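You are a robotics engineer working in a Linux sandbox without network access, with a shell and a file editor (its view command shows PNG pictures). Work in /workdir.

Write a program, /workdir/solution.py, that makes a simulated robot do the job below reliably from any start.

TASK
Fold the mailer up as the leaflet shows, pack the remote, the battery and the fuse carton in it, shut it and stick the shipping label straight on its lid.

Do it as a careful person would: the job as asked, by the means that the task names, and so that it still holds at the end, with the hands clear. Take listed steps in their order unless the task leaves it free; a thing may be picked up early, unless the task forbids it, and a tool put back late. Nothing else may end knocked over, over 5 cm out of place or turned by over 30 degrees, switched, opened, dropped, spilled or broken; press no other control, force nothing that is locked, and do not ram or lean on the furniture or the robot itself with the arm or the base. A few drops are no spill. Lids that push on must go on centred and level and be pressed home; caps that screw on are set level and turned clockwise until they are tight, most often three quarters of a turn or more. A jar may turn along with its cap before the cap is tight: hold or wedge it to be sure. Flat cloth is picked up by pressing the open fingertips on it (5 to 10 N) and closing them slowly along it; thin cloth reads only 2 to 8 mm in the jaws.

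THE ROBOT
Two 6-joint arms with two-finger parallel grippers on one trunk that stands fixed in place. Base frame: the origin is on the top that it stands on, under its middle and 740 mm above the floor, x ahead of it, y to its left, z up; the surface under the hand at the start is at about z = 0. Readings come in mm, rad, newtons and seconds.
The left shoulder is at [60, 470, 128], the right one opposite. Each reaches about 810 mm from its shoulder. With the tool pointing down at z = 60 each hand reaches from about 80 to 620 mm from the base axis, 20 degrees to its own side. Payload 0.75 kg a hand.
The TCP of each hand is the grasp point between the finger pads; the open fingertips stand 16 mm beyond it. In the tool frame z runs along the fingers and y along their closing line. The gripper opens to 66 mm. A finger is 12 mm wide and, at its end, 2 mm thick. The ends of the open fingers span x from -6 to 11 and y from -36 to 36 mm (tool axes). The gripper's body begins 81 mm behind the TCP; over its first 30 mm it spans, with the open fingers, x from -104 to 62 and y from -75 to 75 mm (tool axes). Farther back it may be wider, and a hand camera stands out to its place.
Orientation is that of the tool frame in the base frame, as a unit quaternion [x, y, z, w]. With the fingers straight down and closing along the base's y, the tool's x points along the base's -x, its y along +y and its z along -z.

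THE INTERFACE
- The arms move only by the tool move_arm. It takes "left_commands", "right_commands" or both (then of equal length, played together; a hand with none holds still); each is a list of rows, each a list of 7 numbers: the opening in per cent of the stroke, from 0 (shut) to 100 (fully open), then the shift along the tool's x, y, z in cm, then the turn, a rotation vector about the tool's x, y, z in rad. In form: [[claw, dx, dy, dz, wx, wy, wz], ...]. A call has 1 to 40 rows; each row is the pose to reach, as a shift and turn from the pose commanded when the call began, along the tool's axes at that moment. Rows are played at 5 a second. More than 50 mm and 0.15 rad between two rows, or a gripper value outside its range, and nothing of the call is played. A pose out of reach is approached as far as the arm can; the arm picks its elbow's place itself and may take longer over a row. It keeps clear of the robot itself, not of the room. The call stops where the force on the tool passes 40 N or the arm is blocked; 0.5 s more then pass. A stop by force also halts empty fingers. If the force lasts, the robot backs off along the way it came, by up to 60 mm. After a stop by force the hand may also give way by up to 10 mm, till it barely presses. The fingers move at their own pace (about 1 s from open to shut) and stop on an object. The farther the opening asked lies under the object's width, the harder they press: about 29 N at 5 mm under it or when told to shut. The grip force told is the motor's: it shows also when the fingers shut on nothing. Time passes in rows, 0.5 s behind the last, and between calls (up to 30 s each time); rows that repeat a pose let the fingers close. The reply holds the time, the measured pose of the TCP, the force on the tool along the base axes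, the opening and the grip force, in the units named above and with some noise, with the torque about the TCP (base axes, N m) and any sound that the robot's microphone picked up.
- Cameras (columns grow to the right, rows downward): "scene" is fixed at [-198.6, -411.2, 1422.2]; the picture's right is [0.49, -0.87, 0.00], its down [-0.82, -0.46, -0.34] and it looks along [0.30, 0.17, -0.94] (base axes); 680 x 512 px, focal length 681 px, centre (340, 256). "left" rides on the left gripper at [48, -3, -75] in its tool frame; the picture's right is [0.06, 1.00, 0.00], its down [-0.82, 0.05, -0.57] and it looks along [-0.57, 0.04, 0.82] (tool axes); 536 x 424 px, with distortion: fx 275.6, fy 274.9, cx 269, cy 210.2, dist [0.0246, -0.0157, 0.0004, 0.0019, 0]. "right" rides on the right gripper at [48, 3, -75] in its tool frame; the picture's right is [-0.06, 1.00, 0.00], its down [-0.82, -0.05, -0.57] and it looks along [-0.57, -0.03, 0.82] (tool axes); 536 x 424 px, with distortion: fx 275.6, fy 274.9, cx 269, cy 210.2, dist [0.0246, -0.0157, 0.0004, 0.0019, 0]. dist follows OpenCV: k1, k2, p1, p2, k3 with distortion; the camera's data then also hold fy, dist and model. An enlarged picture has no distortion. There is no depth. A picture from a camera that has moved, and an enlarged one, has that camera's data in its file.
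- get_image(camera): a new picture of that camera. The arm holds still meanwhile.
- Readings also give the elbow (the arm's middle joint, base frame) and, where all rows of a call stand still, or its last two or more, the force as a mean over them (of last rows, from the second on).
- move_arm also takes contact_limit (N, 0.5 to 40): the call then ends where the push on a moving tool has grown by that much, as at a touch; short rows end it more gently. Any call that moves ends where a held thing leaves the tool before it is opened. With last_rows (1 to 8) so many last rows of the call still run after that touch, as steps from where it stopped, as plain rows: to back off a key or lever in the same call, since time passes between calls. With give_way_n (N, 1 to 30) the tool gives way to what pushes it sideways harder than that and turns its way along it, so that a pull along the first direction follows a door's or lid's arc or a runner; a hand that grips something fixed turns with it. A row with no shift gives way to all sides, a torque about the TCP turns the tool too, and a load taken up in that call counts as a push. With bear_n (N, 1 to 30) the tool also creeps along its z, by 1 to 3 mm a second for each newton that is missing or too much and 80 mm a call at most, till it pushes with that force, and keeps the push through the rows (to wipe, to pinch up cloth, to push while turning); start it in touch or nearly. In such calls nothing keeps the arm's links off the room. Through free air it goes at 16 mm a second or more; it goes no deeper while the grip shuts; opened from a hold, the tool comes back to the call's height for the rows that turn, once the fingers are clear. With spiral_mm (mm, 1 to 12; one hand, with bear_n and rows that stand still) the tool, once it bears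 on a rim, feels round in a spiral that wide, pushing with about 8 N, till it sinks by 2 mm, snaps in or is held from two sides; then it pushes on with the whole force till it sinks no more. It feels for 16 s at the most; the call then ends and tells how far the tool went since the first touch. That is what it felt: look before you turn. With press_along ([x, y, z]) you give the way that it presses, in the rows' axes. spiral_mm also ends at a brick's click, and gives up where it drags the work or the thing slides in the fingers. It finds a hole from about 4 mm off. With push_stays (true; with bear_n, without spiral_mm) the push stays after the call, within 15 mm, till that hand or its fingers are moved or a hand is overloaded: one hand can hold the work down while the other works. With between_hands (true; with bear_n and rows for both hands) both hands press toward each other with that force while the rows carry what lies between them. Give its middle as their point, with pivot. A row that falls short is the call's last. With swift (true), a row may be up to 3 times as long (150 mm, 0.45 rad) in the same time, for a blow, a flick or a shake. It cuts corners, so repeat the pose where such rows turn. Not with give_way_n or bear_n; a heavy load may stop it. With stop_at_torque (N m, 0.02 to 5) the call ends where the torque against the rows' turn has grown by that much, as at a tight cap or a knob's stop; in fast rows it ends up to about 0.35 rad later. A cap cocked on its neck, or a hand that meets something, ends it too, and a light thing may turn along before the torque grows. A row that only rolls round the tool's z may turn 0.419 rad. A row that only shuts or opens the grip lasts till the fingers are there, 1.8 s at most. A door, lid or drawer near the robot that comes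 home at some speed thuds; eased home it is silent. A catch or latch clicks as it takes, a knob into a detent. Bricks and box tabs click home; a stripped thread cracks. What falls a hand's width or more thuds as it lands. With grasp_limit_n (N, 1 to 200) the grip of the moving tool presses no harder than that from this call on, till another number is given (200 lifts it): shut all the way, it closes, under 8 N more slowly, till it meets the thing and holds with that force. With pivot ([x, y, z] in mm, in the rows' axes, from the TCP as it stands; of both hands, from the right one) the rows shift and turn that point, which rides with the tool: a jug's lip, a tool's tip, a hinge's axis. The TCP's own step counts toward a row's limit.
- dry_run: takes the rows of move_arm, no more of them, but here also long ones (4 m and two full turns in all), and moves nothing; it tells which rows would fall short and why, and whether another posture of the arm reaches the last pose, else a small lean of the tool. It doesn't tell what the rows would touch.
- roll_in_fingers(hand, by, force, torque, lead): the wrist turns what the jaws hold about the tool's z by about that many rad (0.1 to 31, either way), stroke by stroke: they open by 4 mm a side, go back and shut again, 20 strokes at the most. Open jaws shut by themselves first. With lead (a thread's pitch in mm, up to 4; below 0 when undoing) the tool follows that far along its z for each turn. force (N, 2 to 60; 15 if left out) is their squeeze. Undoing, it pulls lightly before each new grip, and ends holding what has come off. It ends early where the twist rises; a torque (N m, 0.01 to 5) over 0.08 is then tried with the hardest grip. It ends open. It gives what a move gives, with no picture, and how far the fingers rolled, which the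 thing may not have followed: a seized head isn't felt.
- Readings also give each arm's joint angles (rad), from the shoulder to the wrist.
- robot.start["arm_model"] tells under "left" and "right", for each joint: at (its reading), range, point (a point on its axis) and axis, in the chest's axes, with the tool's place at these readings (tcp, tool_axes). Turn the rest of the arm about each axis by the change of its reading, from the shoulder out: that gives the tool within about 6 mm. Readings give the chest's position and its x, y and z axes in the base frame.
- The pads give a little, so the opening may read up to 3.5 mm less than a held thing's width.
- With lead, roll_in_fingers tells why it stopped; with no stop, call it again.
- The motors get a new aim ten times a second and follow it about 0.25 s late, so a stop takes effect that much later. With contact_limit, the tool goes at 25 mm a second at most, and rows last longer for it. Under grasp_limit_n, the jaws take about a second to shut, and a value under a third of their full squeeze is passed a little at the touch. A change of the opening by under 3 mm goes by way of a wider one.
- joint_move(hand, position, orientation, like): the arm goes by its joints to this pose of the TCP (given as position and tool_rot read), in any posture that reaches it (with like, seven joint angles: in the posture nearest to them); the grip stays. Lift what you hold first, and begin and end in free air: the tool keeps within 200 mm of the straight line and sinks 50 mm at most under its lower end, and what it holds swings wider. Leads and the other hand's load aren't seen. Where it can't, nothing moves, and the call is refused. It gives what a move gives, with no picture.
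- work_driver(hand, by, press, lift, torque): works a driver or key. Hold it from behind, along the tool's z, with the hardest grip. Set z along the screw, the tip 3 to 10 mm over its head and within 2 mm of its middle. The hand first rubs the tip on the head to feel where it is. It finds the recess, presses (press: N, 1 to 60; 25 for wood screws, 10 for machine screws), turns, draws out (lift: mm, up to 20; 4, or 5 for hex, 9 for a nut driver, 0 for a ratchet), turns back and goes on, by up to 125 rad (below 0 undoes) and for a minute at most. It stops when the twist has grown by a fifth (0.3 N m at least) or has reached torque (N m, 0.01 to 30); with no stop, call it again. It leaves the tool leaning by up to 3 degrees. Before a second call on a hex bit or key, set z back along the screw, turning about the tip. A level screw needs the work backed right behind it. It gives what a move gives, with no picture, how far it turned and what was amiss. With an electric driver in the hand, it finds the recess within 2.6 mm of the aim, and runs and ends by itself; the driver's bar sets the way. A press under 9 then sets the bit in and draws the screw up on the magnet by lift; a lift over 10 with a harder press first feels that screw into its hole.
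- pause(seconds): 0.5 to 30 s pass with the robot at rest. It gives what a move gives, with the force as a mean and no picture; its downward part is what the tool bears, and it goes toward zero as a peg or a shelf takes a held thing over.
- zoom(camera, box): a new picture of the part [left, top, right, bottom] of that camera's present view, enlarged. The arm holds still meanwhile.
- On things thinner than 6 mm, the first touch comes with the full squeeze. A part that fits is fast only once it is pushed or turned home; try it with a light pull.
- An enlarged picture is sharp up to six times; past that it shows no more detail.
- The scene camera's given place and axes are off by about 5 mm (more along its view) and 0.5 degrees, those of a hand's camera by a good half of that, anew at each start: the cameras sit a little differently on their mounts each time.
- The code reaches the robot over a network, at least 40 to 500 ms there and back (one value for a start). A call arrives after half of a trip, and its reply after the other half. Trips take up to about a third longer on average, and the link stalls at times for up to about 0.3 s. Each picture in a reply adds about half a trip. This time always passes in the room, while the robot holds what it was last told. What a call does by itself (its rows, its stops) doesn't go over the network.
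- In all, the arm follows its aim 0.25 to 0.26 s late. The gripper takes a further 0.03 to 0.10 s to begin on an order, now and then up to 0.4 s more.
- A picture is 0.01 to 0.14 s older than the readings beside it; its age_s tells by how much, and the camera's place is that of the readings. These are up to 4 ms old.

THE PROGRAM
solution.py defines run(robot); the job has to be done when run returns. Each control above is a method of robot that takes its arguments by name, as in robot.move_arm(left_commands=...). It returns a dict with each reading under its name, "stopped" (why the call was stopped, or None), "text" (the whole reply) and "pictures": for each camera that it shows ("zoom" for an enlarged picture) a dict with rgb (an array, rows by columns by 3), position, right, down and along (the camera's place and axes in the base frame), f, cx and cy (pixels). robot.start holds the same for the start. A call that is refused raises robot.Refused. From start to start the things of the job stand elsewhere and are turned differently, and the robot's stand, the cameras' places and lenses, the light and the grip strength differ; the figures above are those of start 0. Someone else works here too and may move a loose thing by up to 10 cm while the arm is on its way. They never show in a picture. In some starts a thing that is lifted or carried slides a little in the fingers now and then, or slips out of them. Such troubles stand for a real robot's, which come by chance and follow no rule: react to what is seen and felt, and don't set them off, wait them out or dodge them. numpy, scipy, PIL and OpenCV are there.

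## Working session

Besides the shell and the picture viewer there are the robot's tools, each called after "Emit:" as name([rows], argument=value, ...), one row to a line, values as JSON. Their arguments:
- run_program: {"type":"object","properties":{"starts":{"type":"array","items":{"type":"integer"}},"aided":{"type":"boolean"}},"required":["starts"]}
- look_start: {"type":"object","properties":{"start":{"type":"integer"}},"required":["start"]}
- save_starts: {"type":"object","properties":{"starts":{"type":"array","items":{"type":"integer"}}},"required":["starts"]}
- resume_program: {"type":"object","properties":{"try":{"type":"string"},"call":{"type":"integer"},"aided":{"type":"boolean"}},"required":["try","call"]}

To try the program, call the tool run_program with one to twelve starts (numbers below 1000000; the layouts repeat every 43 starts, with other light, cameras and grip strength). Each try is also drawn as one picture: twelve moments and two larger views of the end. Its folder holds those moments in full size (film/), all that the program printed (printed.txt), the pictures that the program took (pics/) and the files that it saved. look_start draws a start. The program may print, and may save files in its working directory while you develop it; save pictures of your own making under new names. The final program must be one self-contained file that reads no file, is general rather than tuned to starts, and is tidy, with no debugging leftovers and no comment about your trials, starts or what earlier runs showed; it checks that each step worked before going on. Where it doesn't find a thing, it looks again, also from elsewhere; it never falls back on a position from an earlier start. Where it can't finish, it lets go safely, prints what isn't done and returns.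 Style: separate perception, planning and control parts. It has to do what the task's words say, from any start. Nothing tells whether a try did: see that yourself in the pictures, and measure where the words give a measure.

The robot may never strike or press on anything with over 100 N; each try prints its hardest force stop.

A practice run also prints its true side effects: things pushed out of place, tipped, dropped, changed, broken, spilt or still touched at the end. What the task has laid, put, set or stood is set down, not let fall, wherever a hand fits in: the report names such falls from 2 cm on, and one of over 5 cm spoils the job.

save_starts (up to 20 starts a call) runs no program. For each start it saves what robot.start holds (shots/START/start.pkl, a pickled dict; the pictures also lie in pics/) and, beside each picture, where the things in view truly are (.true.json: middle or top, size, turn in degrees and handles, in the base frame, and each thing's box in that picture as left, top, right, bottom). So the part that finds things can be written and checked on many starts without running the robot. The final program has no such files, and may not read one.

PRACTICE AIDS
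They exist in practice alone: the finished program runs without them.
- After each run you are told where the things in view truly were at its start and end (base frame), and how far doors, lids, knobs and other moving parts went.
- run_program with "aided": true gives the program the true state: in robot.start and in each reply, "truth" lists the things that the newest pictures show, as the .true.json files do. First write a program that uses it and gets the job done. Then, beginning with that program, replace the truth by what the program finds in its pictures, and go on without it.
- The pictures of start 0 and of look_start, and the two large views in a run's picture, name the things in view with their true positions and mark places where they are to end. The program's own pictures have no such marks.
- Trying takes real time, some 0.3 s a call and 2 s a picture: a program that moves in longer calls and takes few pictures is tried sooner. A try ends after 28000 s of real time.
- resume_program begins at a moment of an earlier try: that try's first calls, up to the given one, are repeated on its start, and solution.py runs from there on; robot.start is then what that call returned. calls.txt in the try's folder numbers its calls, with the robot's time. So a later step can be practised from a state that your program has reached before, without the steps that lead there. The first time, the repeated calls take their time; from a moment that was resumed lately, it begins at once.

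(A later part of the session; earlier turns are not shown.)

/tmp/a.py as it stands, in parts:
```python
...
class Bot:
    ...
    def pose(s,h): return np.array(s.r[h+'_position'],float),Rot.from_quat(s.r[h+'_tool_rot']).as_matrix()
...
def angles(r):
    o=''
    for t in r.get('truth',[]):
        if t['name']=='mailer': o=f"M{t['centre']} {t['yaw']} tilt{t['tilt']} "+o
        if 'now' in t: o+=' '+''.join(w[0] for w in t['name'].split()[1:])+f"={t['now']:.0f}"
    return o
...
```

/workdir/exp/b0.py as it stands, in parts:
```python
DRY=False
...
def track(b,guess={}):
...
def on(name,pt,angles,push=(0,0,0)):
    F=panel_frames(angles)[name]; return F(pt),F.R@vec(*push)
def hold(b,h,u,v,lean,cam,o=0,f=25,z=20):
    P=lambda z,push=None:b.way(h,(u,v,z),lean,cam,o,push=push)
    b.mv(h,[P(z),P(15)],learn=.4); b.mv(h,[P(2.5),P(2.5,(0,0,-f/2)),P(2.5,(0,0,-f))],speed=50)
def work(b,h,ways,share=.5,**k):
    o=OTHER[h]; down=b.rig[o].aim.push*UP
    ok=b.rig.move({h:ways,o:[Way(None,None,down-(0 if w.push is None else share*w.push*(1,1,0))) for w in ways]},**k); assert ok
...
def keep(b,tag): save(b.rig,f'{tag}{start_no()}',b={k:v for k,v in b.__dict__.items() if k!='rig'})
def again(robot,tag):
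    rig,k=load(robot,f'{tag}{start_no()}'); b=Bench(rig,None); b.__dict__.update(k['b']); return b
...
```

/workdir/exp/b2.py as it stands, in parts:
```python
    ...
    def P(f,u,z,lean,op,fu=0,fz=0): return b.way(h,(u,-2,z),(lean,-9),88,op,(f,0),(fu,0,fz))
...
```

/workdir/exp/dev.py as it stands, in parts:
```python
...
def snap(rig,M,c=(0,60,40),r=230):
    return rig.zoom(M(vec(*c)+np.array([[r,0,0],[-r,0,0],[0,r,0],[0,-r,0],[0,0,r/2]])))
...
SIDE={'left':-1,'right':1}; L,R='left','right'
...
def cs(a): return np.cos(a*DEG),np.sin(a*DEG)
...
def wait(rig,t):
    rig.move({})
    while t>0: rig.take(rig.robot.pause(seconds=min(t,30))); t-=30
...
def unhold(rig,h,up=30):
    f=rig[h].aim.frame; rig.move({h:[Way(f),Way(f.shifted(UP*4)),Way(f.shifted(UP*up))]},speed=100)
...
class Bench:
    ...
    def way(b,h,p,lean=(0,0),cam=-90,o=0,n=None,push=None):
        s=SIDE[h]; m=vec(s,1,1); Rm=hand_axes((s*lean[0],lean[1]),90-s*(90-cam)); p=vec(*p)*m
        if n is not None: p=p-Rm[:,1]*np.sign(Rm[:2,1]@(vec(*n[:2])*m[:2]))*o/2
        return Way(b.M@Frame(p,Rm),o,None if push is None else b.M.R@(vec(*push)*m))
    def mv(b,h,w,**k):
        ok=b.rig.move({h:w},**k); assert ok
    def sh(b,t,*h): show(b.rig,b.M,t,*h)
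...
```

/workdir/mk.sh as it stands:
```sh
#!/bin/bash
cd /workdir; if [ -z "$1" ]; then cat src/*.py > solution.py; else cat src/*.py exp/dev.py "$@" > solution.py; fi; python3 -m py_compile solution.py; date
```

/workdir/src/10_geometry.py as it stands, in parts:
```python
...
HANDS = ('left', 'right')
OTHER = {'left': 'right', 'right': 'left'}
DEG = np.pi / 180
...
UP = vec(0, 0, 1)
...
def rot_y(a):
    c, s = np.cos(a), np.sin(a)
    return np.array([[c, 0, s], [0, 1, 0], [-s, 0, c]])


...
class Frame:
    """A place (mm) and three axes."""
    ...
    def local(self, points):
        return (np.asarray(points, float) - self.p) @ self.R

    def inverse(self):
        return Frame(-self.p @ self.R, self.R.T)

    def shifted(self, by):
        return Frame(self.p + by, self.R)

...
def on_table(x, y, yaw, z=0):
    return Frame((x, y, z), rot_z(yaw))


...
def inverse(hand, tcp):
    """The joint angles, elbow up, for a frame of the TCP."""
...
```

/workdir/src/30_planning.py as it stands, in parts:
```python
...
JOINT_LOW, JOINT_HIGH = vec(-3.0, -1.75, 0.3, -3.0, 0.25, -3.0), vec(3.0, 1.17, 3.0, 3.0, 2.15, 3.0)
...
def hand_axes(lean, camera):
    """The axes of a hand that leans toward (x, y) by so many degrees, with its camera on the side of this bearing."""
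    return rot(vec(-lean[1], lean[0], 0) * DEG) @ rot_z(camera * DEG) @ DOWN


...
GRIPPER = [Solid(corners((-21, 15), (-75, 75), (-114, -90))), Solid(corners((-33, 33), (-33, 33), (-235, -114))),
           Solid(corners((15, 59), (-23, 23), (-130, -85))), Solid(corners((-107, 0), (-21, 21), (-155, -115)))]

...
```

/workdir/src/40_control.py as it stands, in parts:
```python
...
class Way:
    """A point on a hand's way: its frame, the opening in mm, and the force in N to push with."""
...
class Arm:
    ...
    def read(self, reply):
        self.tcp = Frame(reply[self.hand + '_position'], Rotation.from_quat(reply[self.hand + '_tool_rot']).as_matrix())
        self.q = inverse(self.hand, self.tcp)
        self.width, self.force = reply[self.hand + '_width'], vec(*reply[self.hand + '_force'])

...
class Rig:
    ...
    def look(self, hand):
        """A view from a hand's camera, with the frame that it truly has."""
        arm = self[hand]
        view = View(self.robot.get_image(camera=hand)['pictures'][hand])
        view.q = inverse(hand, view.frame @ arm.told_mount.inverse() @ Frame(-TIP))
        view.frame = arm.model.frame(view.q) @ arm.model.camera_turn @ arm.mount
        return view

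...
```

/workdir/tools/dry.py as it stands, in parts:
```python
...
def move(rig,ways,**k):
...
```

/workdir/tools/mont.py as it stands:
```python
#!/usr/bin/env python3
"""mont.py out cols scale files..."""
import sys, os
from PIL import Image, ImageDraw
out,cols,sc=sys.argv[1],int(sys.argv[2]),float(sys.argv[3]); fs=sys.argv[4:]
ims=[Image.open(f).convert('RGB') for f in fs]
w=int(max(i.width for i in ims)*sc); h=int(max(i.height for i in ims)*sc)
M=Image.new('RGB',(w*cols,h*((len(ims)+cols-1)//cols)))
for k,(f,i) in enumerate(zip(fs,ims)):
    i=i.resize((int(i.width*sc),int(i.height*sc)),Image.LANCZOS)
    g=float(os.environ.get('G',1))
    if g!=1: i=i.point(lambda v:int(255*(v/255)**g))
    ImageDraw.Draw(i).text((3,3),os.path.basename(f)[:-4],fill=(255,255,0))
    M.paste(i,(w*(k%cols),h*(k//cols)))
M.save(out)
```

View /tmp/a.png

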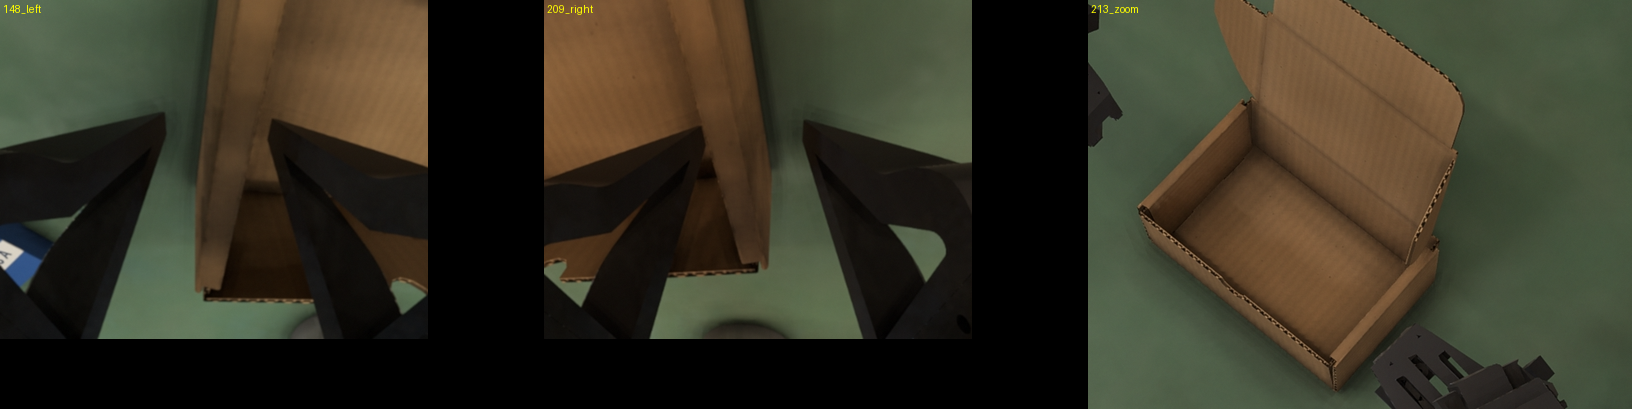

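```bash
cd /workdir
cat > exp/b3.py <<'E'
def seat(b,h):
    s=SIDE[h]; P=lambda z,f=0:b.way(h,(92,-18,z),(0,-6),0,0,None,(0,0,-f))
    b.mv(h,[b.way(h,(170,-40,110),(10,-6),0,0),P(105),P(88)],learn=.4); b.mv(h,[P(75),P(74,15)],speed=40); b.sh('seat',h); b.mv(h,P(74,30)); b.sh('seat',h); wait(b.rig,1)
    b.mv(h,[P(75),P(100),b.way(h,(200,-30,120),(15,-5),0,0)]); track(b,{('rim',s):90}); b.sh('seated')
def wing(b,h,top=160):
    rig=b.rig; o=OTHER[h]; s=SIDE[h]; a0=b.angles['wing',s]
    def A(a,op=66,r=48,T=0):
        p,f=on(('wing',1),(87.2+r,194,0),{('wing',1):a,'back':b.angles['back'],'lid':b.angles['lid']},(0,0,T)); return b.way(h,p,(55,8),0,op,(0,-1),f)
    rig.move({o:[b.way(o,(190,-35,110),(15,-8),90,0),b.way(o,(45,-25,100),(8,-8),90,0)],h:[b.way(h,(220,10,130),(25,10),0,66),A(30,66,110)]})
    hold(b,o,45,-15,(8,-8),90,z=60)
    b.mv(h,[A(a0-25,66,90),A(a0-25,66,54)],learn=.3); b.angles['wing',s]=top
    work(b,h,[A(x,66,48,3*(x>a0+10)) for x in np.linspace(a0,115,7)],speed=70); b.sh('wing',h); rig.look(h)
    b.mv(h,[A(x,48*cs(x)[1]+5+(top-x)*.3) for x in np.linspace(125,top,5)],speed=50); b.sh('wing',h); wait(rig,2)
    b.mv(h,[A(140,50),A(120),A(100),A(80),A(60,66,70),A(40,66,110)],speed=100); b.angles['wing',s]=90
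    unhold(rig,o,90); rig.move({o:[b.way(o,(45,-35,100),(8,-12),90,0),b.way(o,(200,-50,110),(15,-12),90,0)],h:b.way(h,(220,0,130),(22,5),0,66)}); track(b,{('wing',s):90,'lid':0}); b.sh('rest')
def thing(b,name):
    if DRY: t={'remote':(536,276,75),'battery':(314,396,-126),'fuse carton':(160,280,-49)}[name]
    else:
        b.rig.robot.get_image(camera='scene'); t=[(*t['centre'][:2],t['yaw']) for t in b.rig.robot.truth if t['name']==name]
        t=t[0] if t else {'remote':(536,276,75),'battery':(314,396,-126),'fuse carton':(160,280,-49)}[name]
    T0=on_table(288,51,-89*DEG); return T0@b.off@T0.inverse()@on_table(t[0],t[1],t[2]*DEG)
def margin(b,h,f):
    q=b.rig[h].model.angles(f); return min((q-JOINT_LOW).min(),(JOINT_HIGH-q).min())
def pack(b,h,name,w,u):
    rig=b.rig; X=thing(b,name); tilt=-np.sign(u)*12
    grip=Frame((0,0,6),hand_axes((0,-10),90)); X=max((X,X@on_table(0,0,np.pi)),key=lambda X:min(margin(b,h,X@grip),.3)-.01*abs(rig[h].model.angles(X@grip)[5]))
    G=X@grip; put=b.M@Frame((u,4,3.5+abs(cs(tilt)[1])*w/2),rot_y(tilt*DEG))@grip
    b.mv(h,[Way(G.shifted(UP*100),66),Way(G.shifted(UP*35))],learn=.4); b.mv(h,Way(G),speed=60); b.mv(h,Way(G,w-4)); b.sh('got',h)
    via=[b.way(h,(200,-50,110),(5,-12),90,None or w-4),Way(Frame(b.M((u*.5,-45,105)),put.R)),Way(Frame(b.M((u*.7,4,100)),put.R))]
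    b.mv(h,[Way(G.shifted(UP*70))]+via,learn=.3); b.mv(h,Way(put.shifted(UP*22)),learn=.4); b.mv(h,Way(put),speed=40); b.sh('put',h)
    b.mv(h,Way(put,w+6)); b.mv(h,[Way(put.shifted(UP*22))]+[Way(x.frame) for x in via[::-1]]); rig.look(h)
    print([(t['name'],b.M.local(t['centre']),t['yaw'],t.get('tilt')) for t in rig.robot.truth if t['name'] in('remote','battery','fuse carton')]); track(b)
def shut(b,h):
    rig=b.rig; o=OTHER[h]; bw=b.angles['back']
    K=lambda z,f=0:b.way(o,(95.5,-10,z),(30,8),-90,0,None,(0,0,-f))
    def A(E,t,r,u,lean,T=0,back=90,name='tuck'):
        p,f=on(name,(u,244.5+r,-1),{'back':back,'lid':180-back-E,'tuck':t},(0,0,T)); return b.way(h,p,lean,0,0,None,f)
    E0=180-bw-b.angles['lid']
    rig.move({o:[b.way(o,(200,-20,120),(25,8),-90,0),b.way(o,(125,-10,95),(30,8),-90,0),K(84)],h:[b.way(h,(220,60,200),(25,10),0,0),A(E0+10,0,45,160,(25,15),0,bw),A(E0+10,0,45,55,(25,15),0,bw)]},learn=.4)
    b.mv(o,[K(75),K(74,12),K(74,24)],speed=40); b.sh('rim',o); b.angles.update(lid=90,back=90)
    work(b,h,[A(E,0,45,55,(25,E/6),2) for E in (90,80,70,60)],speed=90); b.sh('E60',h); rig.look(o)
    work(b,h,[A(E,0,45,55,(22,E/6),2) for E in (48,36,24,12,3)],speed=90); b.sh('E0',h); snap(rig,b.M,(0,0,60),160)
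    work(b,h,[A(E,0,45,55,(22,0)) for E in (15,30,45,55)],speed=120); track(b,{'lid':45,'back':84}); b.sh('sprung',h)
    b.mv(h,[A(55,0,42,0,(15,0))]); work(b,h,[A(E,0,42,0,(15,-10+E/5),2) for E in (40,25,12,2)],speed=120); unhold(rig,o,30); track(b,{'back':88,'front':86}); b.sh('E0',h); b.angles['lid']=90
    Z=lambda v,z:b.way(o,(0,v,z),(0,27),-90,66)
    b.mv(o,[b.way(o,(100,60,115),(20,20),-90,66),Z(88,100),Z(82,58),Z(72,58)],learn=.3); b.sh('stop',o); b.angles['tuck']=90
    for E,t in ((2,25),(5,50),(10,70),(18,86),(27,98),(38,106),(38,113),(30,111),(23,107)):
        b.mv(h,A(E,t,42,0,(15,-16),5,85),speed=50); b.sh(f'E{E} t{t}',h)
        if E==38: snap(rig,b.M,(0,0,60),160)
    b.mv(h,[A(23,85,42,0,(15,-16),0,85),b.way(h,(0,-70,150),(15,-10),0,0)]); b.sh('free'); rig.look(h)
    b.mv(h,[A(E,0,-15,0,(10,0),0,87,'lid') for E in (45,25,12,3)],speed=70); b.sh('down',h)
    b.mv(h,A(-1,0,-15,0,(10,0),10,87,'lid')); b.sh('home',h); wait(rig,3); b.sh('home',h); unhold(rig,h,60); b.mv(o,[Z(85,58),Z(88,110)])
    rig.move({x:b.way(x,(180,0,140),(15,0),0,66) for x in HANDS}); snap(rig,b.M,(0,0,60),160); b.sh('end'); rig.look(h); wait(rig,5); b.sh('end')
E
cat > exp/m.py <<'E'
def main(robot):
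    b=again(robot,'box'); rig=b.rig; b.angles.update({'lid':-4,'back':83}); seat(b,L); wing(b,R); wing(b,L); keep(b,'wings')
    for n,w,u in (('remote',48,0),('battery',40,-55),('fuse carton',42,56)): pack(b,L,n,w,u)
    snap(rig,b.M,(0,0,60),160); keep(b,'packed'); shut(b,R); keep(b,'shut')
E
./mk.sh exp/b[0123].py exp/m.py; python3 tools/dry.py 65 2>&1 | grep -v '^$' | cut -c1-190 | tail -42
```

```text
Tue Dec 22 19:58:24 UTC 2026
#177 seat: b.mv(h,[b.way(h,(170,-40,110),(10,-6),0,0),P(105), ->  l:('outer', -1) 1 l:('rim', -1) -1 l:('inner', -1) 0
#178 seat: b.mv(h,[b.way(h,(170,-40,110),(10,-6),0,0),P(105), ->  l:('outer', -1) 1 l:('rim', -1) -1 l:('inner', -1) 0
#181 seat: b.mv(h,[P(75),P(100),b.way(h,(200,-30,120),(15,-5) ->  l:('outer', -1) 2 l:('rim', -1) 0 l:('inner', -1) 1
#187 wing: b.mv(h,[A(x,48*cs(x)[1]+5+(top-x)*.3) for x in np. ->  r:lid 2 r:('wing', 1) -1
#194 hold: b.mv(h,[P(z),P(15)],learn=.4); b.mv(h,[P(2.5),P(2. ->  r:('wing', 1) -1
#195 hold: b.mv(h,[P(z),P(15)],learn=.4); b.mv(h,[P(2.5),P(2. ->  r:('wing', 1) -1
#197 work: ok=b.rig.move({h:ways,o:[Way(None,None,down-(0 if  ->  r:('wing', 1) -1
#198 wing: b.mv(h,[A(x,48*cs(x)[1]+5+(top-x)*.3) for x in np. ->  l:lid 2 l:('wing', -1) -1
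#202 unhold: f=rig[h].aim.frame; rig.move({h:[Way(f),Way(f.shif ->  r:('wing', 1) -1
[]
#217 pack: b.mv(h,[Way(G.shifted(UP*70))]+via,learn=.3); b.mv ->  l:('wing', -1) 4
#218 pack: b.mv(h,[Way(G.shifted(UP*70))]+via,learn=.3); b.mv ->  l:('inner', -1) 3
#219 pack: b.mv(h,Way(put,w+6)); b.mv(h,[Way(put.shifted(UP*2 ->  l:('rim', -1) -0 l:('inner', -1) -1 l:('front ear', -1) 3
#220 pack: b.mv(h,Way(put,w+6)); b.mv(h,[Way(put.shifted(UP*2 ->  l:('inner', -1) 4 l:('wing', -1) 1
[]
#225 pack: b.mv(h,[Way(G.shifted(UP*70))]+via,learn=.3); b.mv ->  l:('wing', 1) 2
#226 pack: b.mv(h,[Way(G.shifted(UP*70))]+via,learn=.3); b.mv ->  l:('rim', 1) 2 l:('inner', 1) 1
#227 pack: b.mv(h,Way(put,w+6)); b.mv(h,[Way(put.shifted(UP*2 ->  l:('outer', 1) 3 l:('rim', 1) -2 l:('inner', 1) -3 l:('front ear', 1) 1
#228 pack: b.mv(h,Way(put,w+6)); b.mv(h,[Way(put.shifted(UP*2 ->  l:('rim', 1) 3 l:('inner', 1) 2 l:('wing', 1) -0
[]
#230 shut: b.mv(o,[K(75),K(74,12),K(74,24)],speed=40); b.sh(' ->  l:('outer', -1) 1 l:('rim', -1) -1 l:('inner', -1) 1
#231 work: ok=b.rig.move({h:ways,o:[Way(None,None,down-(0 if  ->  l:('outer', -1) 1 l:('rim', -1) -1 l:('inner', -1) 1
#232 work: ok=b.rig.move({h:ways,o:[Way(None,None,down-(0 if  ->  l:('outer', -1) 1 l:('rim', -1) -1 l:('inner', -1) 1
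#233 work: ok=b.rig.move({h:ways,o:[Way(None,None,down-(0 if  ->  l:('outer', -1) 1 l:('rim', -1) -1 l:('inner', -1) 1
#234 shut: b.mv(h,[A(55,0,42,0,(15,0))]); work(b,h,[A(E,0,42, ->  r:tuck 3
#235 work: ok=b.rig.move({h:ways,o:[Way(None,None,down-(0 if  ->  r:tuck -12 l:('outer', -1) 1 l:('rim', -1) -1 l:('inner', -1) 1
#236 unhold: f=rig[h].aim.frame; rig.move({h:[Way(f),Way(f.shif ->  l:('outer', -1) 1 l:('rim', -1) -1 l:('inner', -1) 1
#237 shut: b.mv(o,[b.way(o,(100,60,115),(20,20),-90,66),Z(88, ->  lq1 0.19..1.18 lq2 0.20..1.78 lq4 1.12..2.15 ljump 0.51
#240 shut: b.mv(h,A(E,t,42,0,(15,-16),5,85),speed=50); b.sh(f ->  r:front 1
#241 shut: b.mv(h,A(E,t,42,0,(15,-16),5,85),speed=50); b.sh(f ->  r:front -2 r:tuck 4
#242 shut: b.mv(h,A(E,t,42,0,(15,-16),5,85),speed=50); b.sh(f ->  r:lid 3 r:tuck 1
#246 shut: b.mv(h,A(E,t,42,0,(15,-16),5,85),speed=50); b.sh(f ->  r:lid -1 r:tuck 1
#248 shut: b.mv(h,[A(E,0,-15,0,(10,0),0,87,'lid') for E in (4 ->  r:lid 2
#249 shut: b.mv(h,A(-1,0,-15,0,(10,0),10,87,'lid')); b.sh('ho ->  r:lid 0
#252 unhold: f=rig[h].aim.frame; rig.move({h:[Way(f),Way(f.shif ->  r:lid -1
#253 shut: b.mv(h,A(-1,0,-15,0,(10,0),10,87,'lid')); b.sh('ho ->  lq1 1.10..1.18 lq2 0.20..0.20 lq4 2.09..2.17
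#254 shut: rig.move({x:b.way(x,(180,0,140),(15,0),0,66) for x ->  lq2 0.20..1.94 lq4 1.15..2.16
real 6 s
sim time 203
```

```bash
cd /workdir && python3 - <<'E'
p='exp/b3.py'; s=open(p).read()
s=s.replace("b.way(o,(45,-25,100),(8,-8),90,0)","b.way(o,(100,-75,100),(8,-8),90,0),b.way(o,(5,-60,100),(2,-8),90,0),b.way(o,(5,-15,95),(2,-8),90,0)").replace("hold(b,o,45,-15,(8,-8),90,z=60)","hold(b,o,5,-13,(2,-8),90,z=60)").replace("b.way(o,(190,-35,110),(15,-8),90,0)","b.way(o,(190,-60,110),(15,-8),90,0)")
s=s.replace("b.way(o,(45,-35,100),(8,-12),90,0),b.way(o,(200,-50,110),(15,-12),90,0)","b.way(o,(5,-70,100),(2,-8),90,0),b.way(o,(200,-70,110),(15,-8),90,0)")
s=s.replace("*12\n","*16\n").replace("(0,27),-90,66","(22,24),-90,66").replace("(200,-50,110),(5,-12),90,None or w-4","(200,-60,110),(5,-12),90,w-4").replace("(u*.5,-45,105)","(u*.5,-55,105)").replace("(u*.7,4,100)","(u*.6,4,100)")
open(p,'w').write(s)
E
sed -i 's/40,-55/40,-54/; s/42,56/42,55/' exp/m.py; ./mk.sh exp/b[0123].py exp/m.py; python3 tools/dry.py 65 2>&1 | grep -v '^$' | sed 's/: .* ->//' | cut -c1-150 | tail -42
```

```text
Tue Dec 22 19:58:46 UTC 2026
#177 seat  l:('outer', -1) 1 l:('rim', -1) -1 l:('inner', -1) 0
#178 seat  l:('outer', -1) 1 l:('rim', -1) -1 l:('inner', -1) 0
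#181 seat  l:('outer', -1) 2 l:('rim', -1) 0 l:('inner', -1) 1
#187 wing  r:lid 2 r:('wing', 1) -1
#198 wing  l:lid 2 l:('wing', -1) -1
[]
[]
#227 pack  l:('rim', 1) 4 l:('inner', 1) 3
#228 pack  l:('wing', 1) 3
[]
#230 shut  l:('outer', -1) 1 l:('rim', -1) -1 l:('inner', -1) 1
#231 work  l:('outer', -1) 1 l:('rim', -1) -1 l:('inner', -1) 1
#232 work  l:('outer', -1) 1 l:('rim', -1) -1 l:('inner', -1) 1
#233 work  l:('outer', -1) 1 l:('rim', -1) -1 l:('inner', -1) 1
#234 shut  r:tuck 3
#235 work  r:tuck -12 l:('outer', -1) 1 l:('rim', -1) -1 l:('inner', -1) 1
#236 unhold  l:('outer', -1) 1 l:('rim', -1) -1 l:('inner', -1) 1
#237 shut  l:back 3
#240 shut  r:front 1
#241 shut  r:front -2 r:tuck 4
#242 shut  r:lid 3 r:tuck 1
#246 shut  r:lid -1 r:tuck 1
#248 shut  r:lid 2
#249 shut  HANDS 15 r:lid 0
#250 wait  HANDS 15
#252 unhold  HANDS 15 r:lid -1
real 5 s
sim time 206
```

Emit:
resume_program(try="027_start65", call=175, aided=true)

```text
start 65: the program ran to its end; ended at 596 s after 100 calls; force stops 0; side effects: none; picture: runs/028_start65/film.png
truly, at the start (base frame, mm): mailer middle [288.0, 51.0, 2.0], turned -89.0 degrees; remote middle [536.0, 276.0, 8.0], turned 75.0 degrees; mailer inside top [292.0, 51.0, 3.0], turned -89.0 degrees; battery middle [314.0, 396.0, 8.0], turned -126.0 degrees; fuse carton middle [160.0, 280.0, 8.0], turned -49.0 degrees; shipping label middle [275.0, -359.0, 75.0], turned -71.0 degrees; mailer right back ear middle [384.0, -69.0, 2.0], turned to 0.0 degrees (shut 90.0, open 0.0); mailer right outer wall middle [291.0, -83.0, 2.0], turned to -0.0 degrees (shut 90.0, open 0.0); mailer back wall middle [383.0, 53.0, 2.0], turned to -0.0 degrees (shut 90.0, open 0.0); mailer right wall top middle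 [292.0, -122.0, 2.0], turned to 0.0 degrees (shut 90.0, open 0.0); mailer right lid wing middle [478.0, -59.0, 2.0], turned to 0.0 degrees (shut 90.0, open 0.0); mailer right inner wall middle [293.0, -160.0, 2.0], turned to 0.0 degrees (shut 90.0, open 0.0); mailer lid middle [476.0, 55.0, 2.0], turned to -0.0 degrees (shut 90.0, open 0.0); mailer right front ear middle [198.0, -72.0, 2.0], turned to -0.0 degrees (shut 90.0, open 0.0); mailer front wall middle [194.0, 49.0, 2.0], turned to 0.0 degrees (shut 90.0, open 0.0); mailer left back ear middle [379.0, 174.0, 2.0], turned to 0.0 degrees (shut 90.0, open 0.0)
truly, at the end (base frame, mm): mailer middle [170.0, 143.0, 2.0], turned -165.0 degrees; remote middle [472.0, 265.0, 8.0], turned 76.0 degrees; battery middle [222.0, 152.0, 11.0], turned 15.0 degrees; fuse carton middle [110.0, 131.0, 11.0], turned -166.0 degrees; shipping label middle [275.0, -359.0, 75.0], turned -71.0 degrees; mailer left lid wing middle [258.0, 152.0, 119.0], turned to 91.4 degrees (shut 90.0, open 0.0); mailer left wall top middle [262.0, 168.0, 73.0], turned to 88.6 degrees (shut 90.0, open 0.0); mailer left outer wall middle [265.0, 169.0, 37.0], turned to 89.6 degrees (shut 90.0, open 0.0); mailer left inner wall middle [259.0, 167.0, 38.0], turned to 90.8 degrees (shut 90.0, open 0.0); mailer left front ear middle [253.0, 201.0, 37.0], turned to 89.5 degrees (shut 90.0, open 0.0); mailer lid middle [181.0, 105.0, 127.0], turned to 17.2 degrees (shut 90.0, open 0.0); mailer tuck flap middle [174.0, 131.0, 212.0], turned to -2.0 degrees (shut 90.0, open 0.0); mailer right lid wing middle [90.0, 107.0, 119.0], turned to 90.6 degrees (shut 90.0, open 0.0); mailer back wall middle [186.0, 87.0, 37.0], turned to 91.1 degrees (shut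 90.0, open 0.0); mailer right wall top middle [78.0, 118.0, 73.0], turned to 83.8 degrees (shut 90.0, open 0.0); mailer front wall middle [154.0, 202.0, 37.0], turned to 87.0 degrees (shut 90.0, open 0.0)
truly, parts that move: mailer right back ear turns from 90 (shut) to 0 (open) degrees: 0 at the start, -1.1 to 129.5 on the way, 89.5 at the end; mailer right outer wall turns from 90 (shut) to 0 (open) degrees: -0 at the start, -0 to 90.4 on the way, 89.6 at the end; mailer back wall turns from 90 (shut) to 0 (open) degrees: -0 at the start, -0 to 91.1 on the way, 91.1 at the end; mailer right wall top turns from 90 (shut) to 0 (open) degrees: 0 at the start, 0 to 87.7 on the way, 83.8 at the end; mailer right lid wing turns from 90 (shut) to 0 (open) degrees: 0 at the start, 0 to 160.3 on the way, 90.6 at the end; mailer right inner wall turns from 90 (shut) to 0 (open) degrees: 0 at the start, 0 to 107.2 on the way, 95.6 at the end; mailer lid turns from 90 (shut) to 0 (open) degrees: -0 at the start, -7.4 to 38.2 on the way, 17.2 at the end; mailer right front ear turns from 90 (shut) to 0 (open) degrees: -0 at the start, -0 to 90 on the way, 89.5 at the end
15.3] e[ 6.5 53.6 142.1] F[ 2 6 -3] w0 | M[164, 125, 2] -175 t0 bw=91 liw=91 llw=92 low=90 lwt=89 l=17 rbe=90 riw=96 rlw=91 tf=-2
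   >> 269 ['right hand out of reach, approached as far as the arm can: row 2 (row 2: the arm is stretched; short by 15.0 mm and 0.017 rad)']
#272 end: | M[170, 143, 2] -165 t0 bw=91 lfe=90 liw=91 llw=91 low=90 lwt=89 l=17 rlw=91 rwt=84 tf=-2
#275 end: | M[170, 143, 2] -165 t0 bw=91 lfe=90 liw=91 llw=91 low=90 lwt=89 l=17 rlw=91 rwt=84 tf=-2
SAVED shut65 at call 275
real 426 s
```

```bash
cd /workdir; cat > tools/lid.sh <<'E'
grep -v '^$' /workdir/runs/$(ls /workdir/runs | tail -1)/printed.txt | sed -E 's/ [lr]([bf]e|iw|ow|wt)=[0-9]*//g; s/ t0//; s/; the commanded pose.*//; s/array//g; s/out of reach, approached as far as the arm can//' | cut -c1-210
E
chmod +x tools/lid.sh; tools/lid.sh | head -42
```

```text
#177 seat: l[-90.8 -19.  73.6] e[ 1.2 -1. -0.4] F[ 1 2 18] w0 | M[276, 23, 2] -94 bw=84 fw=87 llw=-12 l=-5
#178 seat: l[-91.1 -19.  73.1] e[ 0.9 -1. -0.9] F[ 2 2 19] w0 | M[276, 23, 2] -94 bw=84 fw=87 llw=-12 l=-5
#181 seated: | M[276, 24, 2] -94 llw=-12 rlw=76
#186 wing: r[ 66.  70.5 140.4] e[-0.3 1.2 1.1] F[ 6 -4 0] w66 | M[276, 24, 2] -94 bw=84 fw=87 l=-5 rlw=118
#188 wing: r[ 42.5 74.1 137.1] e[0.5 1.1 0.2] F[ 7 -5 1] w20 | M[276, 24, 2] -94 bw=84 fw=87 l=-7 rlw=160
#194 rest: | M[276, 23, 2] -94 rlw=91
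#199 wing: l[-65.3 64.4 138.6] e[0.9 0.1 1.7] F[-5 -6 0] w66 | M[276, 23, 2] -94 bw=86 fw=87 llw=120 l=-6
#201 wing: l[-42.  67.9 136.9] e[-0. -0.5 0.5] F[-4 -6 0] w21 | M[276, 23, 2] -94 bw=86 fw=87 llw=160 l=-7
#207 rest: | M[275, 23, 2] -94 llw=92 rlw=91
SAVED wings65 at call 207
#211 got: l[-271.4 241.1  3.2] e[-0.8 -1.9 -2.8] F[1 1 1] w44 | M[275, 23, 2] -94 bw=86 fw=87 l=-6 rlw=91
#215 put: l[ 0.4 4.4 10.4] e[0.4 0.4 0.9] F[1 0 4] w44 | M[275, 23, 2] -94 bw=86 fw=87
[('remote', ([-263.8,  179.1,    8. ]), 76.0, 0), ('battery', ([-381.6,   11. ,    8. ]), -126.0, 0), ('fuse carton', ([-253.5, -133.1,    8. ]), -49.0, 0)]
#222 got: l[-373.7  13.3  5.3] e[ 1.  0.2 -0.7] F[ 1 2 10] w40 | M[275, 23, 2] -94 bw=86 fw=87 l=-6 rlw=91
#225 put: l[-51.9  4.6 16.8] e[0.4 0.6 2. ] F[ 2 -1 7] w39 | M[275, 23, 2] -94 bw=86 fw=87 llw=92 l=-6
[('remote', ([-263.8,  179.1,    8. ]), 76.0, 0), ('battery', ([-60.2,   7.1,  11. ]), 86.0, 0), ('fuse carton', ([-253.5, -133.1,    8. ]), -49.0, 0)]
#232 got: l[-249. -132.2  6.5] e[-0.7 0.2 0.5] F[-1 -1 13] w41 | M[275, 23, 2] -94 rlw=91
#235 put: l[54.  3.4 15.2] e[ 0.7 -0.6 0.2] F[2 1 4] w41 | M[275, 23, 2] -94 bw=86 fw=87 l=-6 rlw=91
[('remote', ([-263.8,  179.1,    8. ]), 76.0, 0), ('battery', ([-60.2,   7.1,  11. ]), 86.0, 0), ('fuse carton', ([49.2,  6.9, 11. ]), -94.0, 0)]
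SAVED packed65 at call 239
#241 rim: l[-95. -12.  73.6] e[ 0.5 -2. -0.4] F[ 3 2 20] w0 | M[275, 23, 2] -94 bw=86 fw=87 llw=92 rlw=91
#242 E60: r[ 55.3 -14. 212.4] e[0.3 4.6 0.5] F[-6 8 6] w0 | M[254, 27, 2] -107 fw=87 llw=92 l=14 rlw=91 tf=8
#244 E0: r[ 50.5 -91.2 99.2] e[-4.5 8.9 15.9] F[-3 7 21] w0 | M[202, 59, 2] -144 llw=92 l=19 rlw=91
#246 sprung: r[ 21.5 99.3 204.7] e[ 2.1 -0.8 0.1] F[ 6 3 -3] w0 | M[202, 59, 2] -144 bw=91 fw=87 llw=91 l=7 rlw=91 tf=-4
   >> 248 ['right hand : row 2 (row 2: the arm is stretched; short by 9.0 mm and 0.0 rad)']
#250 E0: r[ 4.4  9.4 181.1] e[-15.7 44.1 100.7] F[0 3 0] w0 | M[173, 106, 2] -167 bw=91 llw=92 l=27 rlw=91 tf=-1
   >> 251 ['left hand : row 22 (row 22: the arm would meet the other arm; short by 3.0 mm and 0.0 rad)', 'the left forearm leant on something, up to 6 N']
#251 stop: l[-2.8 75.5 53.8] e[-2.8 3.5 -4.2] F[-2 13 -1] w66 | M[169, 112, 2] -171 bw=91 llw=92 l=24 rlw=91 tf=-2
   >> 252 ['right hand : row 1 (row 1: the arm would meet the other arm; short by 14.0 mm and 0.052 rad)']
#252 E2 t25: r[ 6.8  9. 181.3] e[ 6.8 97.9 119.2] F[1 2 0] w0 | M[169, 112, 2] -171 bw=91 llw=92 l=24 rlw=91 tf=-2
#253 E5 t50: r[ 5.  6.3 175.8] e[ 5.  86.6 121.5] F[1 5 0] w0 | M[168, 115, 2] -172 bw=91 llw=92 l=24 rlw=91 tf=-2
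   >> 254 ['right hand : row 1 (row 1: the arm would meet the other arm; short by 21.0 mm and 0.017 rad)']
#254 E10 t70: r[ 5.2  6.6 176.5] e[ 5.2 77.4 119.5] F[2 4 0] w0 | M[167, 117, 2] -172 bw=91 llw=92 l=24 rlw=91 tf=-2
   >> 255 ['right hand : row 1 (row 1: the arm would meet the other arm; short by 7.0 mm and 0.0 rad)']
#255 E18 t86: r[ 5.1  6.6 176.5] e[ 5.1 68.4 106.9] F[1 3 0] w0 | M[167, 117, 2] -172 bw=91 llw=92 l=24 rlw=91 tf=-2
   >> 256 ['right hand : row 1 (row 1: the arm would meet the other arm; short by 7.0 mm and 0.0 rad)']
#256 E27 t98: r[ 5.1  6.5 176.5] e[ 5.1 59.4 91.2] F[1 4 1] w0 | M[167, 117, 2] -172 bw=91 llw=92 l=24 rlw=91 tf=-2
   >> 257 ['right hand : row 1 (row 1: the arm would meet the other arm; short by 7.0 mm and 0.0 rad)']
#257 E38 t106: r[ 5.  6.5 176.6] e[ 5. 49.6 71.9] F[1 3 0] w0 | M[167, 117, 2] -172 bw=91 llw=92 l=24 rlw=91 tf=-2
#259 E38 t113: r[ 3.8  5.3 172.4] e[ 3.8 43.7 69.6] F[1 0 2] w0 | M[167, 119, 2] -173 bw=91 llw=92 l=24 rlw=91 tf=-2
   >> 261 ['right hand : row 1 (row 1: the arm would meet the other arm; short by 8.0 mm and 0.0 rad)']
#261 E30 t111: r[ 4.9  2.1 165.1] e[ 4.9 45.2 76.7] F[0 0 2] w0 | M[165, 124, 2] -175 bw=91 llw=92 l=24 rlw=91 tf=-2
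```

```bash
cd /workdir && d=runs/028_start65/pics; ls $d | grep png | tr '\n' ' '; python3 tools/mont.py /tmp/a.png 4 0.66 $(ls $d/*.png | grep -v scene | head -16 | tail -12)
```

```text
214_zoom.png 228_right.png 235_zoom.png 242_left.png 250_zoom.png 251_scene.png 262_left.png 263_scene.png 273_left.png 274_scene.png 283_left.png 284_zoom.png 289_left.png 291_zoom.png 296_zoom.png 305_zoom.png 307_zoom.png 311_right.png 319_zoom.png 320_right.png 
```

View /tmp/a.png

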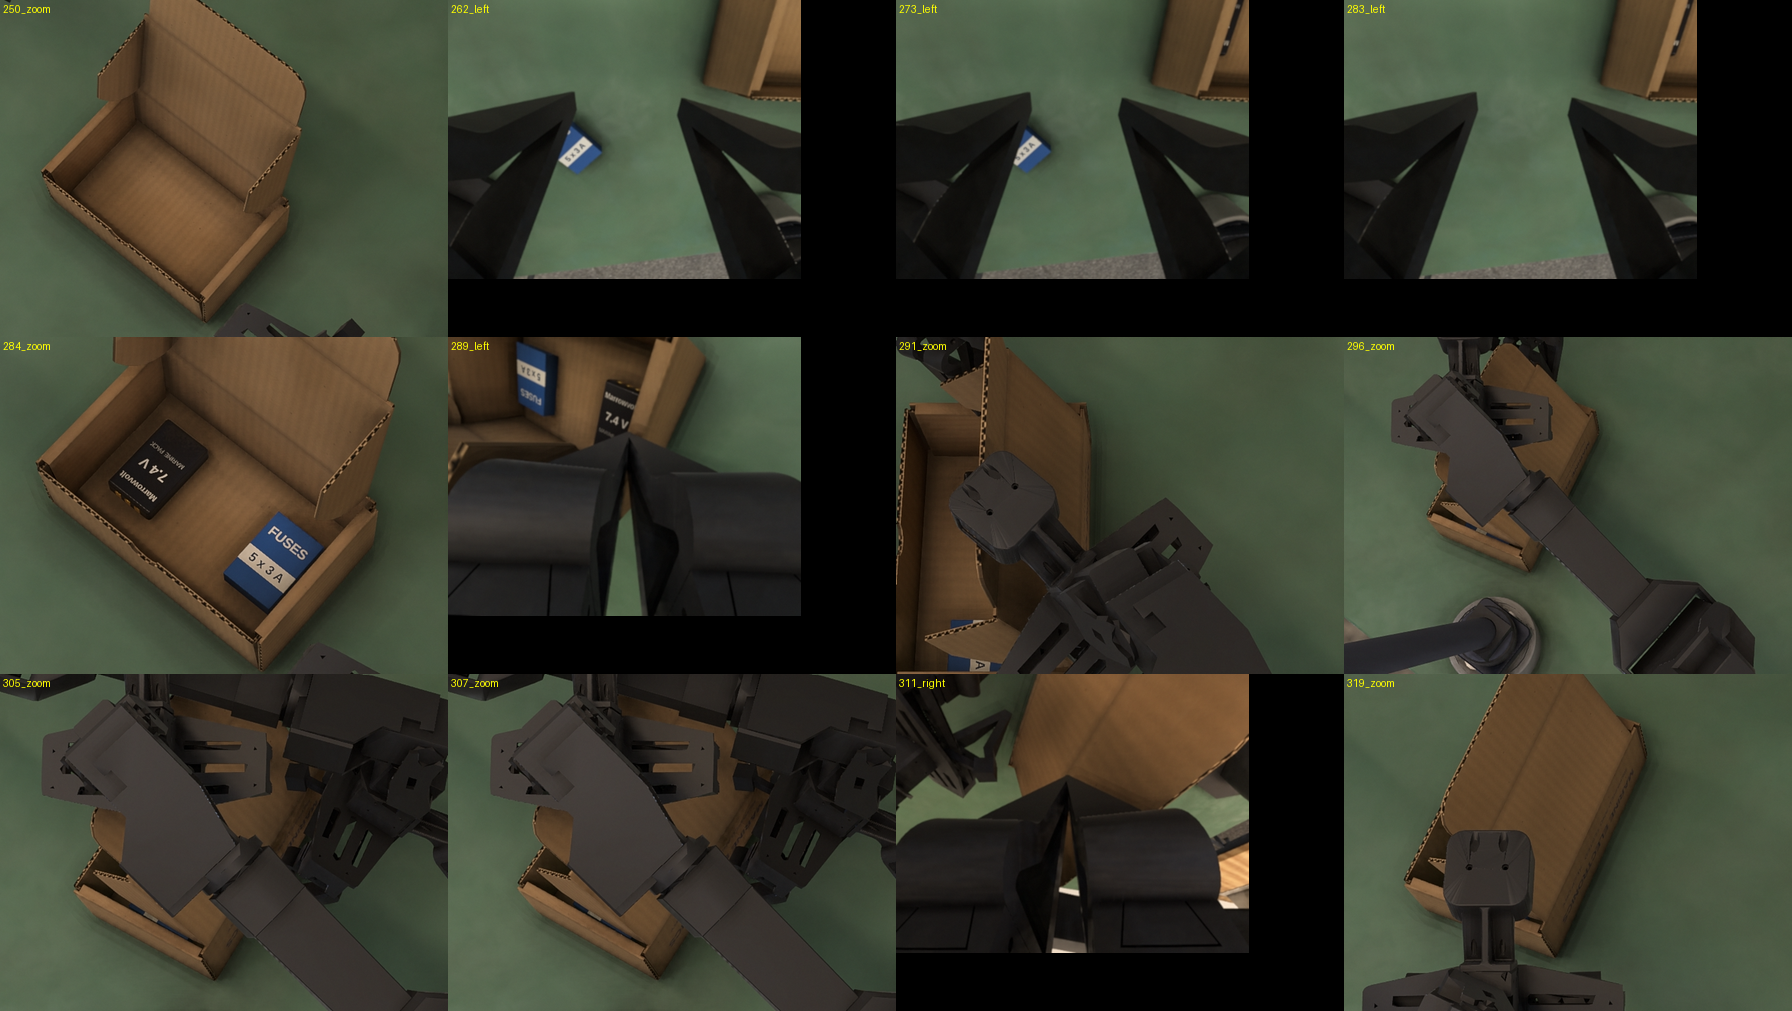

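```bash
cd /workdir
python3 - <<'E'
p='exp/b3.py'; s=open(p).read()
s=s[:s.index('def shut')]+'''def shut(b,h):
    rig=b.rig; o=OTHER[h]; bw=b.angles['back']
    K=lambda z,f=0,u=95.5:b.way(o,(u,-10,z),(47,9),-90,0,None,(0,0,-f))
    def A(E,t,r,u,lean,T=0,back=90,name='tuck'):
        p,f=on(name,(u,244.5+r,-1),{'back':back,'lid':180-back-E,'tuck':t},(0,0,T)); return b.way(h,p,lean,0,0,None,f)
    def at(E,t=0,back=90): b.angles.update(lid=180-back-E,back=back,tuck=t)
    E0=180-bw-b.angles['lid']
    rig.move({o:[b.way(o,(200,-20,120),(25,8),-90,0),K(95,0,125),K(84)],h:[b.way(h,(220,80,200),(25,10),0,0),A(E0+10,0,50,160,(38,12),0,bw),A(E0+10,0,50,15,(38,12),0,bw)]},learn=.4)
    b.mv(o,[K(76),K(75,12),K(75,26)],speed=40); b.sh('rim',o)
    for Es in ((90,80),(70,),(60,),(48,36),(24,12,2)):
        at(Es[-1]); work(b,h,[A(E,0,np.interp(E,(0,90),(42,50)),E/6,(15+E/4,E/4-10),2) for E in Es],1,speed=90); b.sh(f'E{Es[-1]}',h)
    unhold(rig,o,30); track(b,{'back':88,'front':86}); b.sh('E0',h); assert b.angles['lid']>75
    Z=lambda v,z:b.way(o,(0,v,z),(22,24),-90,66)
    b.mv(o,[b.way(o,(100,60,115),(20,20),-90,66),Z(88,100),Z(82,58),Z(72,58)],learn=.3); b.sh('stop',o)
    for E,t in ((2,25),(5,50),(10,70),(18,86),(27,98),(38,106),(38,113),(30,111),(23,107)):
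        at(E,t,85); b.mv(h,A(E,t,42,0,(15,-16),5,85),speed=50); b.sh(f'E{E} t{t}',h)
        if t==113: snap(rig,b.M,(0,0,60),160)
    b.mv(h,[A(23,85,42,0,(15,-16),0,85),b.way(h,(0,-70,150),(15,-10),0,0)]); b.sh('free'); rig.look(h); at(0,90)
    b.mv(h,[A(E,0,-15,0,(10,0),0,87,'lid') for E in (45,25,12,3)],speed=70); b.sh('down',h)
    b.mv(h,A(-1,0,-15,0,(10,0),10,87,'lid')); b.sh('home',h); wait(rig,3); b.sh('home',h); unhold(rig,h,60); b.mv(o,[Z(85,58),Z(88,110)])
    rig.move({x:b.way(x,(180,0,140),(15,0),0,66) for x in HANDS}); track(b,{'lid':90,'tuck':90}); b.sh('end'); rig.look(h)
def label(b,h):
    rig=b.rig; M=b.M; T0=on_table(288,51,-89*DEG); Wd=T0@b.off@T0.inverse(); b.M=Wd@on_table(275,-359,-71*DEG,75); n=(0,-1)
    def lab(t): print(t,[(M.local(Wd(x['centre'])),x['yaw'],x.get('tilt'),x.get('foot_top_z')) for x in rig.robot.truth if 'shipping' in x['name']])
    G=lambda p,o,f=None,lean=30:b.way(h,p,(0,-lean),0,o,f)
    b.mv(h,[G((0,-40,70),60),G((0,-50,-16),60,n)],learn=.4)
    b.mv(h,[G((0,-30,-14),60,n),G((0,-28,-7),50,n),G((0,-24,0),40,n)]+[G((0,-20,4),o,n) for o in (30,22,14,7,0,0)],speed=35)
    b.mv(h,[G((0,-10,25),0),G((0,15,80),0)],speed=40); b.M=M
    b.mv(h,[G((20,0,160),0,None,42),G((20,0,128),0,None,42)],learn=.4); rig.look(OTHER[h]); lab('above')
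    b.mv(h,[G((20,v,z),0,None,42) for v,z in((2,120),(-4,100),(-10,80))],speed=40); lab('laid')
    b.mv(h,[G((20,-10,80),o,n,42) for o in (8,16,24)]+[G((20,-42,84),24,n,42),G((20,-42,110),24,n,42)],speed=40); lab('free'); b.sh('free')
    W=lambda v,z,f=0:b.way(h,(20,v,z),(0,0),90,30,None,(0,0,-f))
    b.mv(h,[W(35,110),W(35,85)]); b.mv(h,[W(35,73,5),W(-35,73,5),W(-35,85)],speed=40); b.mv(h,b.way(h,(180,0,140),(15,0),0,66)); snap(rig,b.M,(0,0,60),160); lab('wiped'); b.sh('end'); rig.look(h)
'''
open(p,'w').write(s)
E
cat > exp/m.py <<'E'
def main(robot):
    b=again(robot,'box'); rig=b.rig; b.angles.update({'lid':-4,'back':83}); seat(b,L); wing(b,R); wing(b,L)
    shut(b,R); assert b.angles['lid']>70 and b.angles['tuck']>70; label(b,R)
E
sed -i 's/Solid(corners((-107, 0), (-21, 21), (-155, -115)))/Solid(corners((-107, 0), (-21, 21), (-155, -115)))/' src/30_planning.py; ./mk.sh exp/b[0123].py exp/m.py; python3 tools/dry.py 65 2>&1 | grep -v '^$' | sed "s/: .* ->//; s/l:('[a-z]*', -1) -\?[01]//g" | cut -c1-150 | tail -n +6
```

```text
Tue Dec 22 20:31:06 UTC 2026
#205 shut    l:('inner', -1) 2
#206 work  r:tuck -4   l:('inner', -1) 2
#207 work  r:tuck -2   l:('inner', -1) 2
#208 work  r:tuck -1   l:('inner', -1) 2
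#209 work  r:tuck -1   l:('inner', -1) 2
#210 work  r:tuck -1   l:('inner', -1) 2
#211 unhold    l:('inner', -1) 2
#212 shut  l:back 3
#213 shut  r:tuck -0
#214 shut  r:tuck -1
#215 shut  r:front 1 r:tuck -1
#216 shut  r:front -2 r:tuck -1
#217 shut  r:tuck -1
#218 shut  r:tuck -1
#219 shut  r:lid 4 r:tuck -1
#220 shut  r:lid -1 r:tuck -3
#221 shut  r:lid -3 r:tuck -5
#224 shut  HANDS 15 r:lid -1
#225 wait  HANDS 15
#227 unhold  HANDS 15 r:lid -1
#230 label  r:front -2 r:lid -7 r:tuck -3 r:('outer', -1) -2 r:('rim', -1) -2 r:('inner', -1) -1 r:('front ear', -1) -2 r:('wing', -1) -1
#231 label  r:front -10 r:lid -10 r:tuck -7
#232 label  r:front -9 r:lid -9 r:tuck -10
above []
laid []
free []
#237 label  r:lid -1
wiped []
real 4 s
sim time 154
```

```bash
cd /workdir && sed -i 's/(15,-16)/(12,-22)/g' exp/b3.py && ./mk.sh exp/b[0123].py exp/m.py; python3 tools/dry.py 65 2>&1 | grep 'q[0-9]\|HANDS\|low\|#22[01]' | sed "s/: .* ->//"
```

```text
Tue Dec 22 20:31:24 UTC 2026
#220 shut  r:lid 2 r:tuck -1
#221 shut  r:lid 0 r:tuck -1
#224 shut  HANDS 15 r:lid -1
#225 wait  HANDS 15
#227 unhold  HANDS 15 r:lid -1
```

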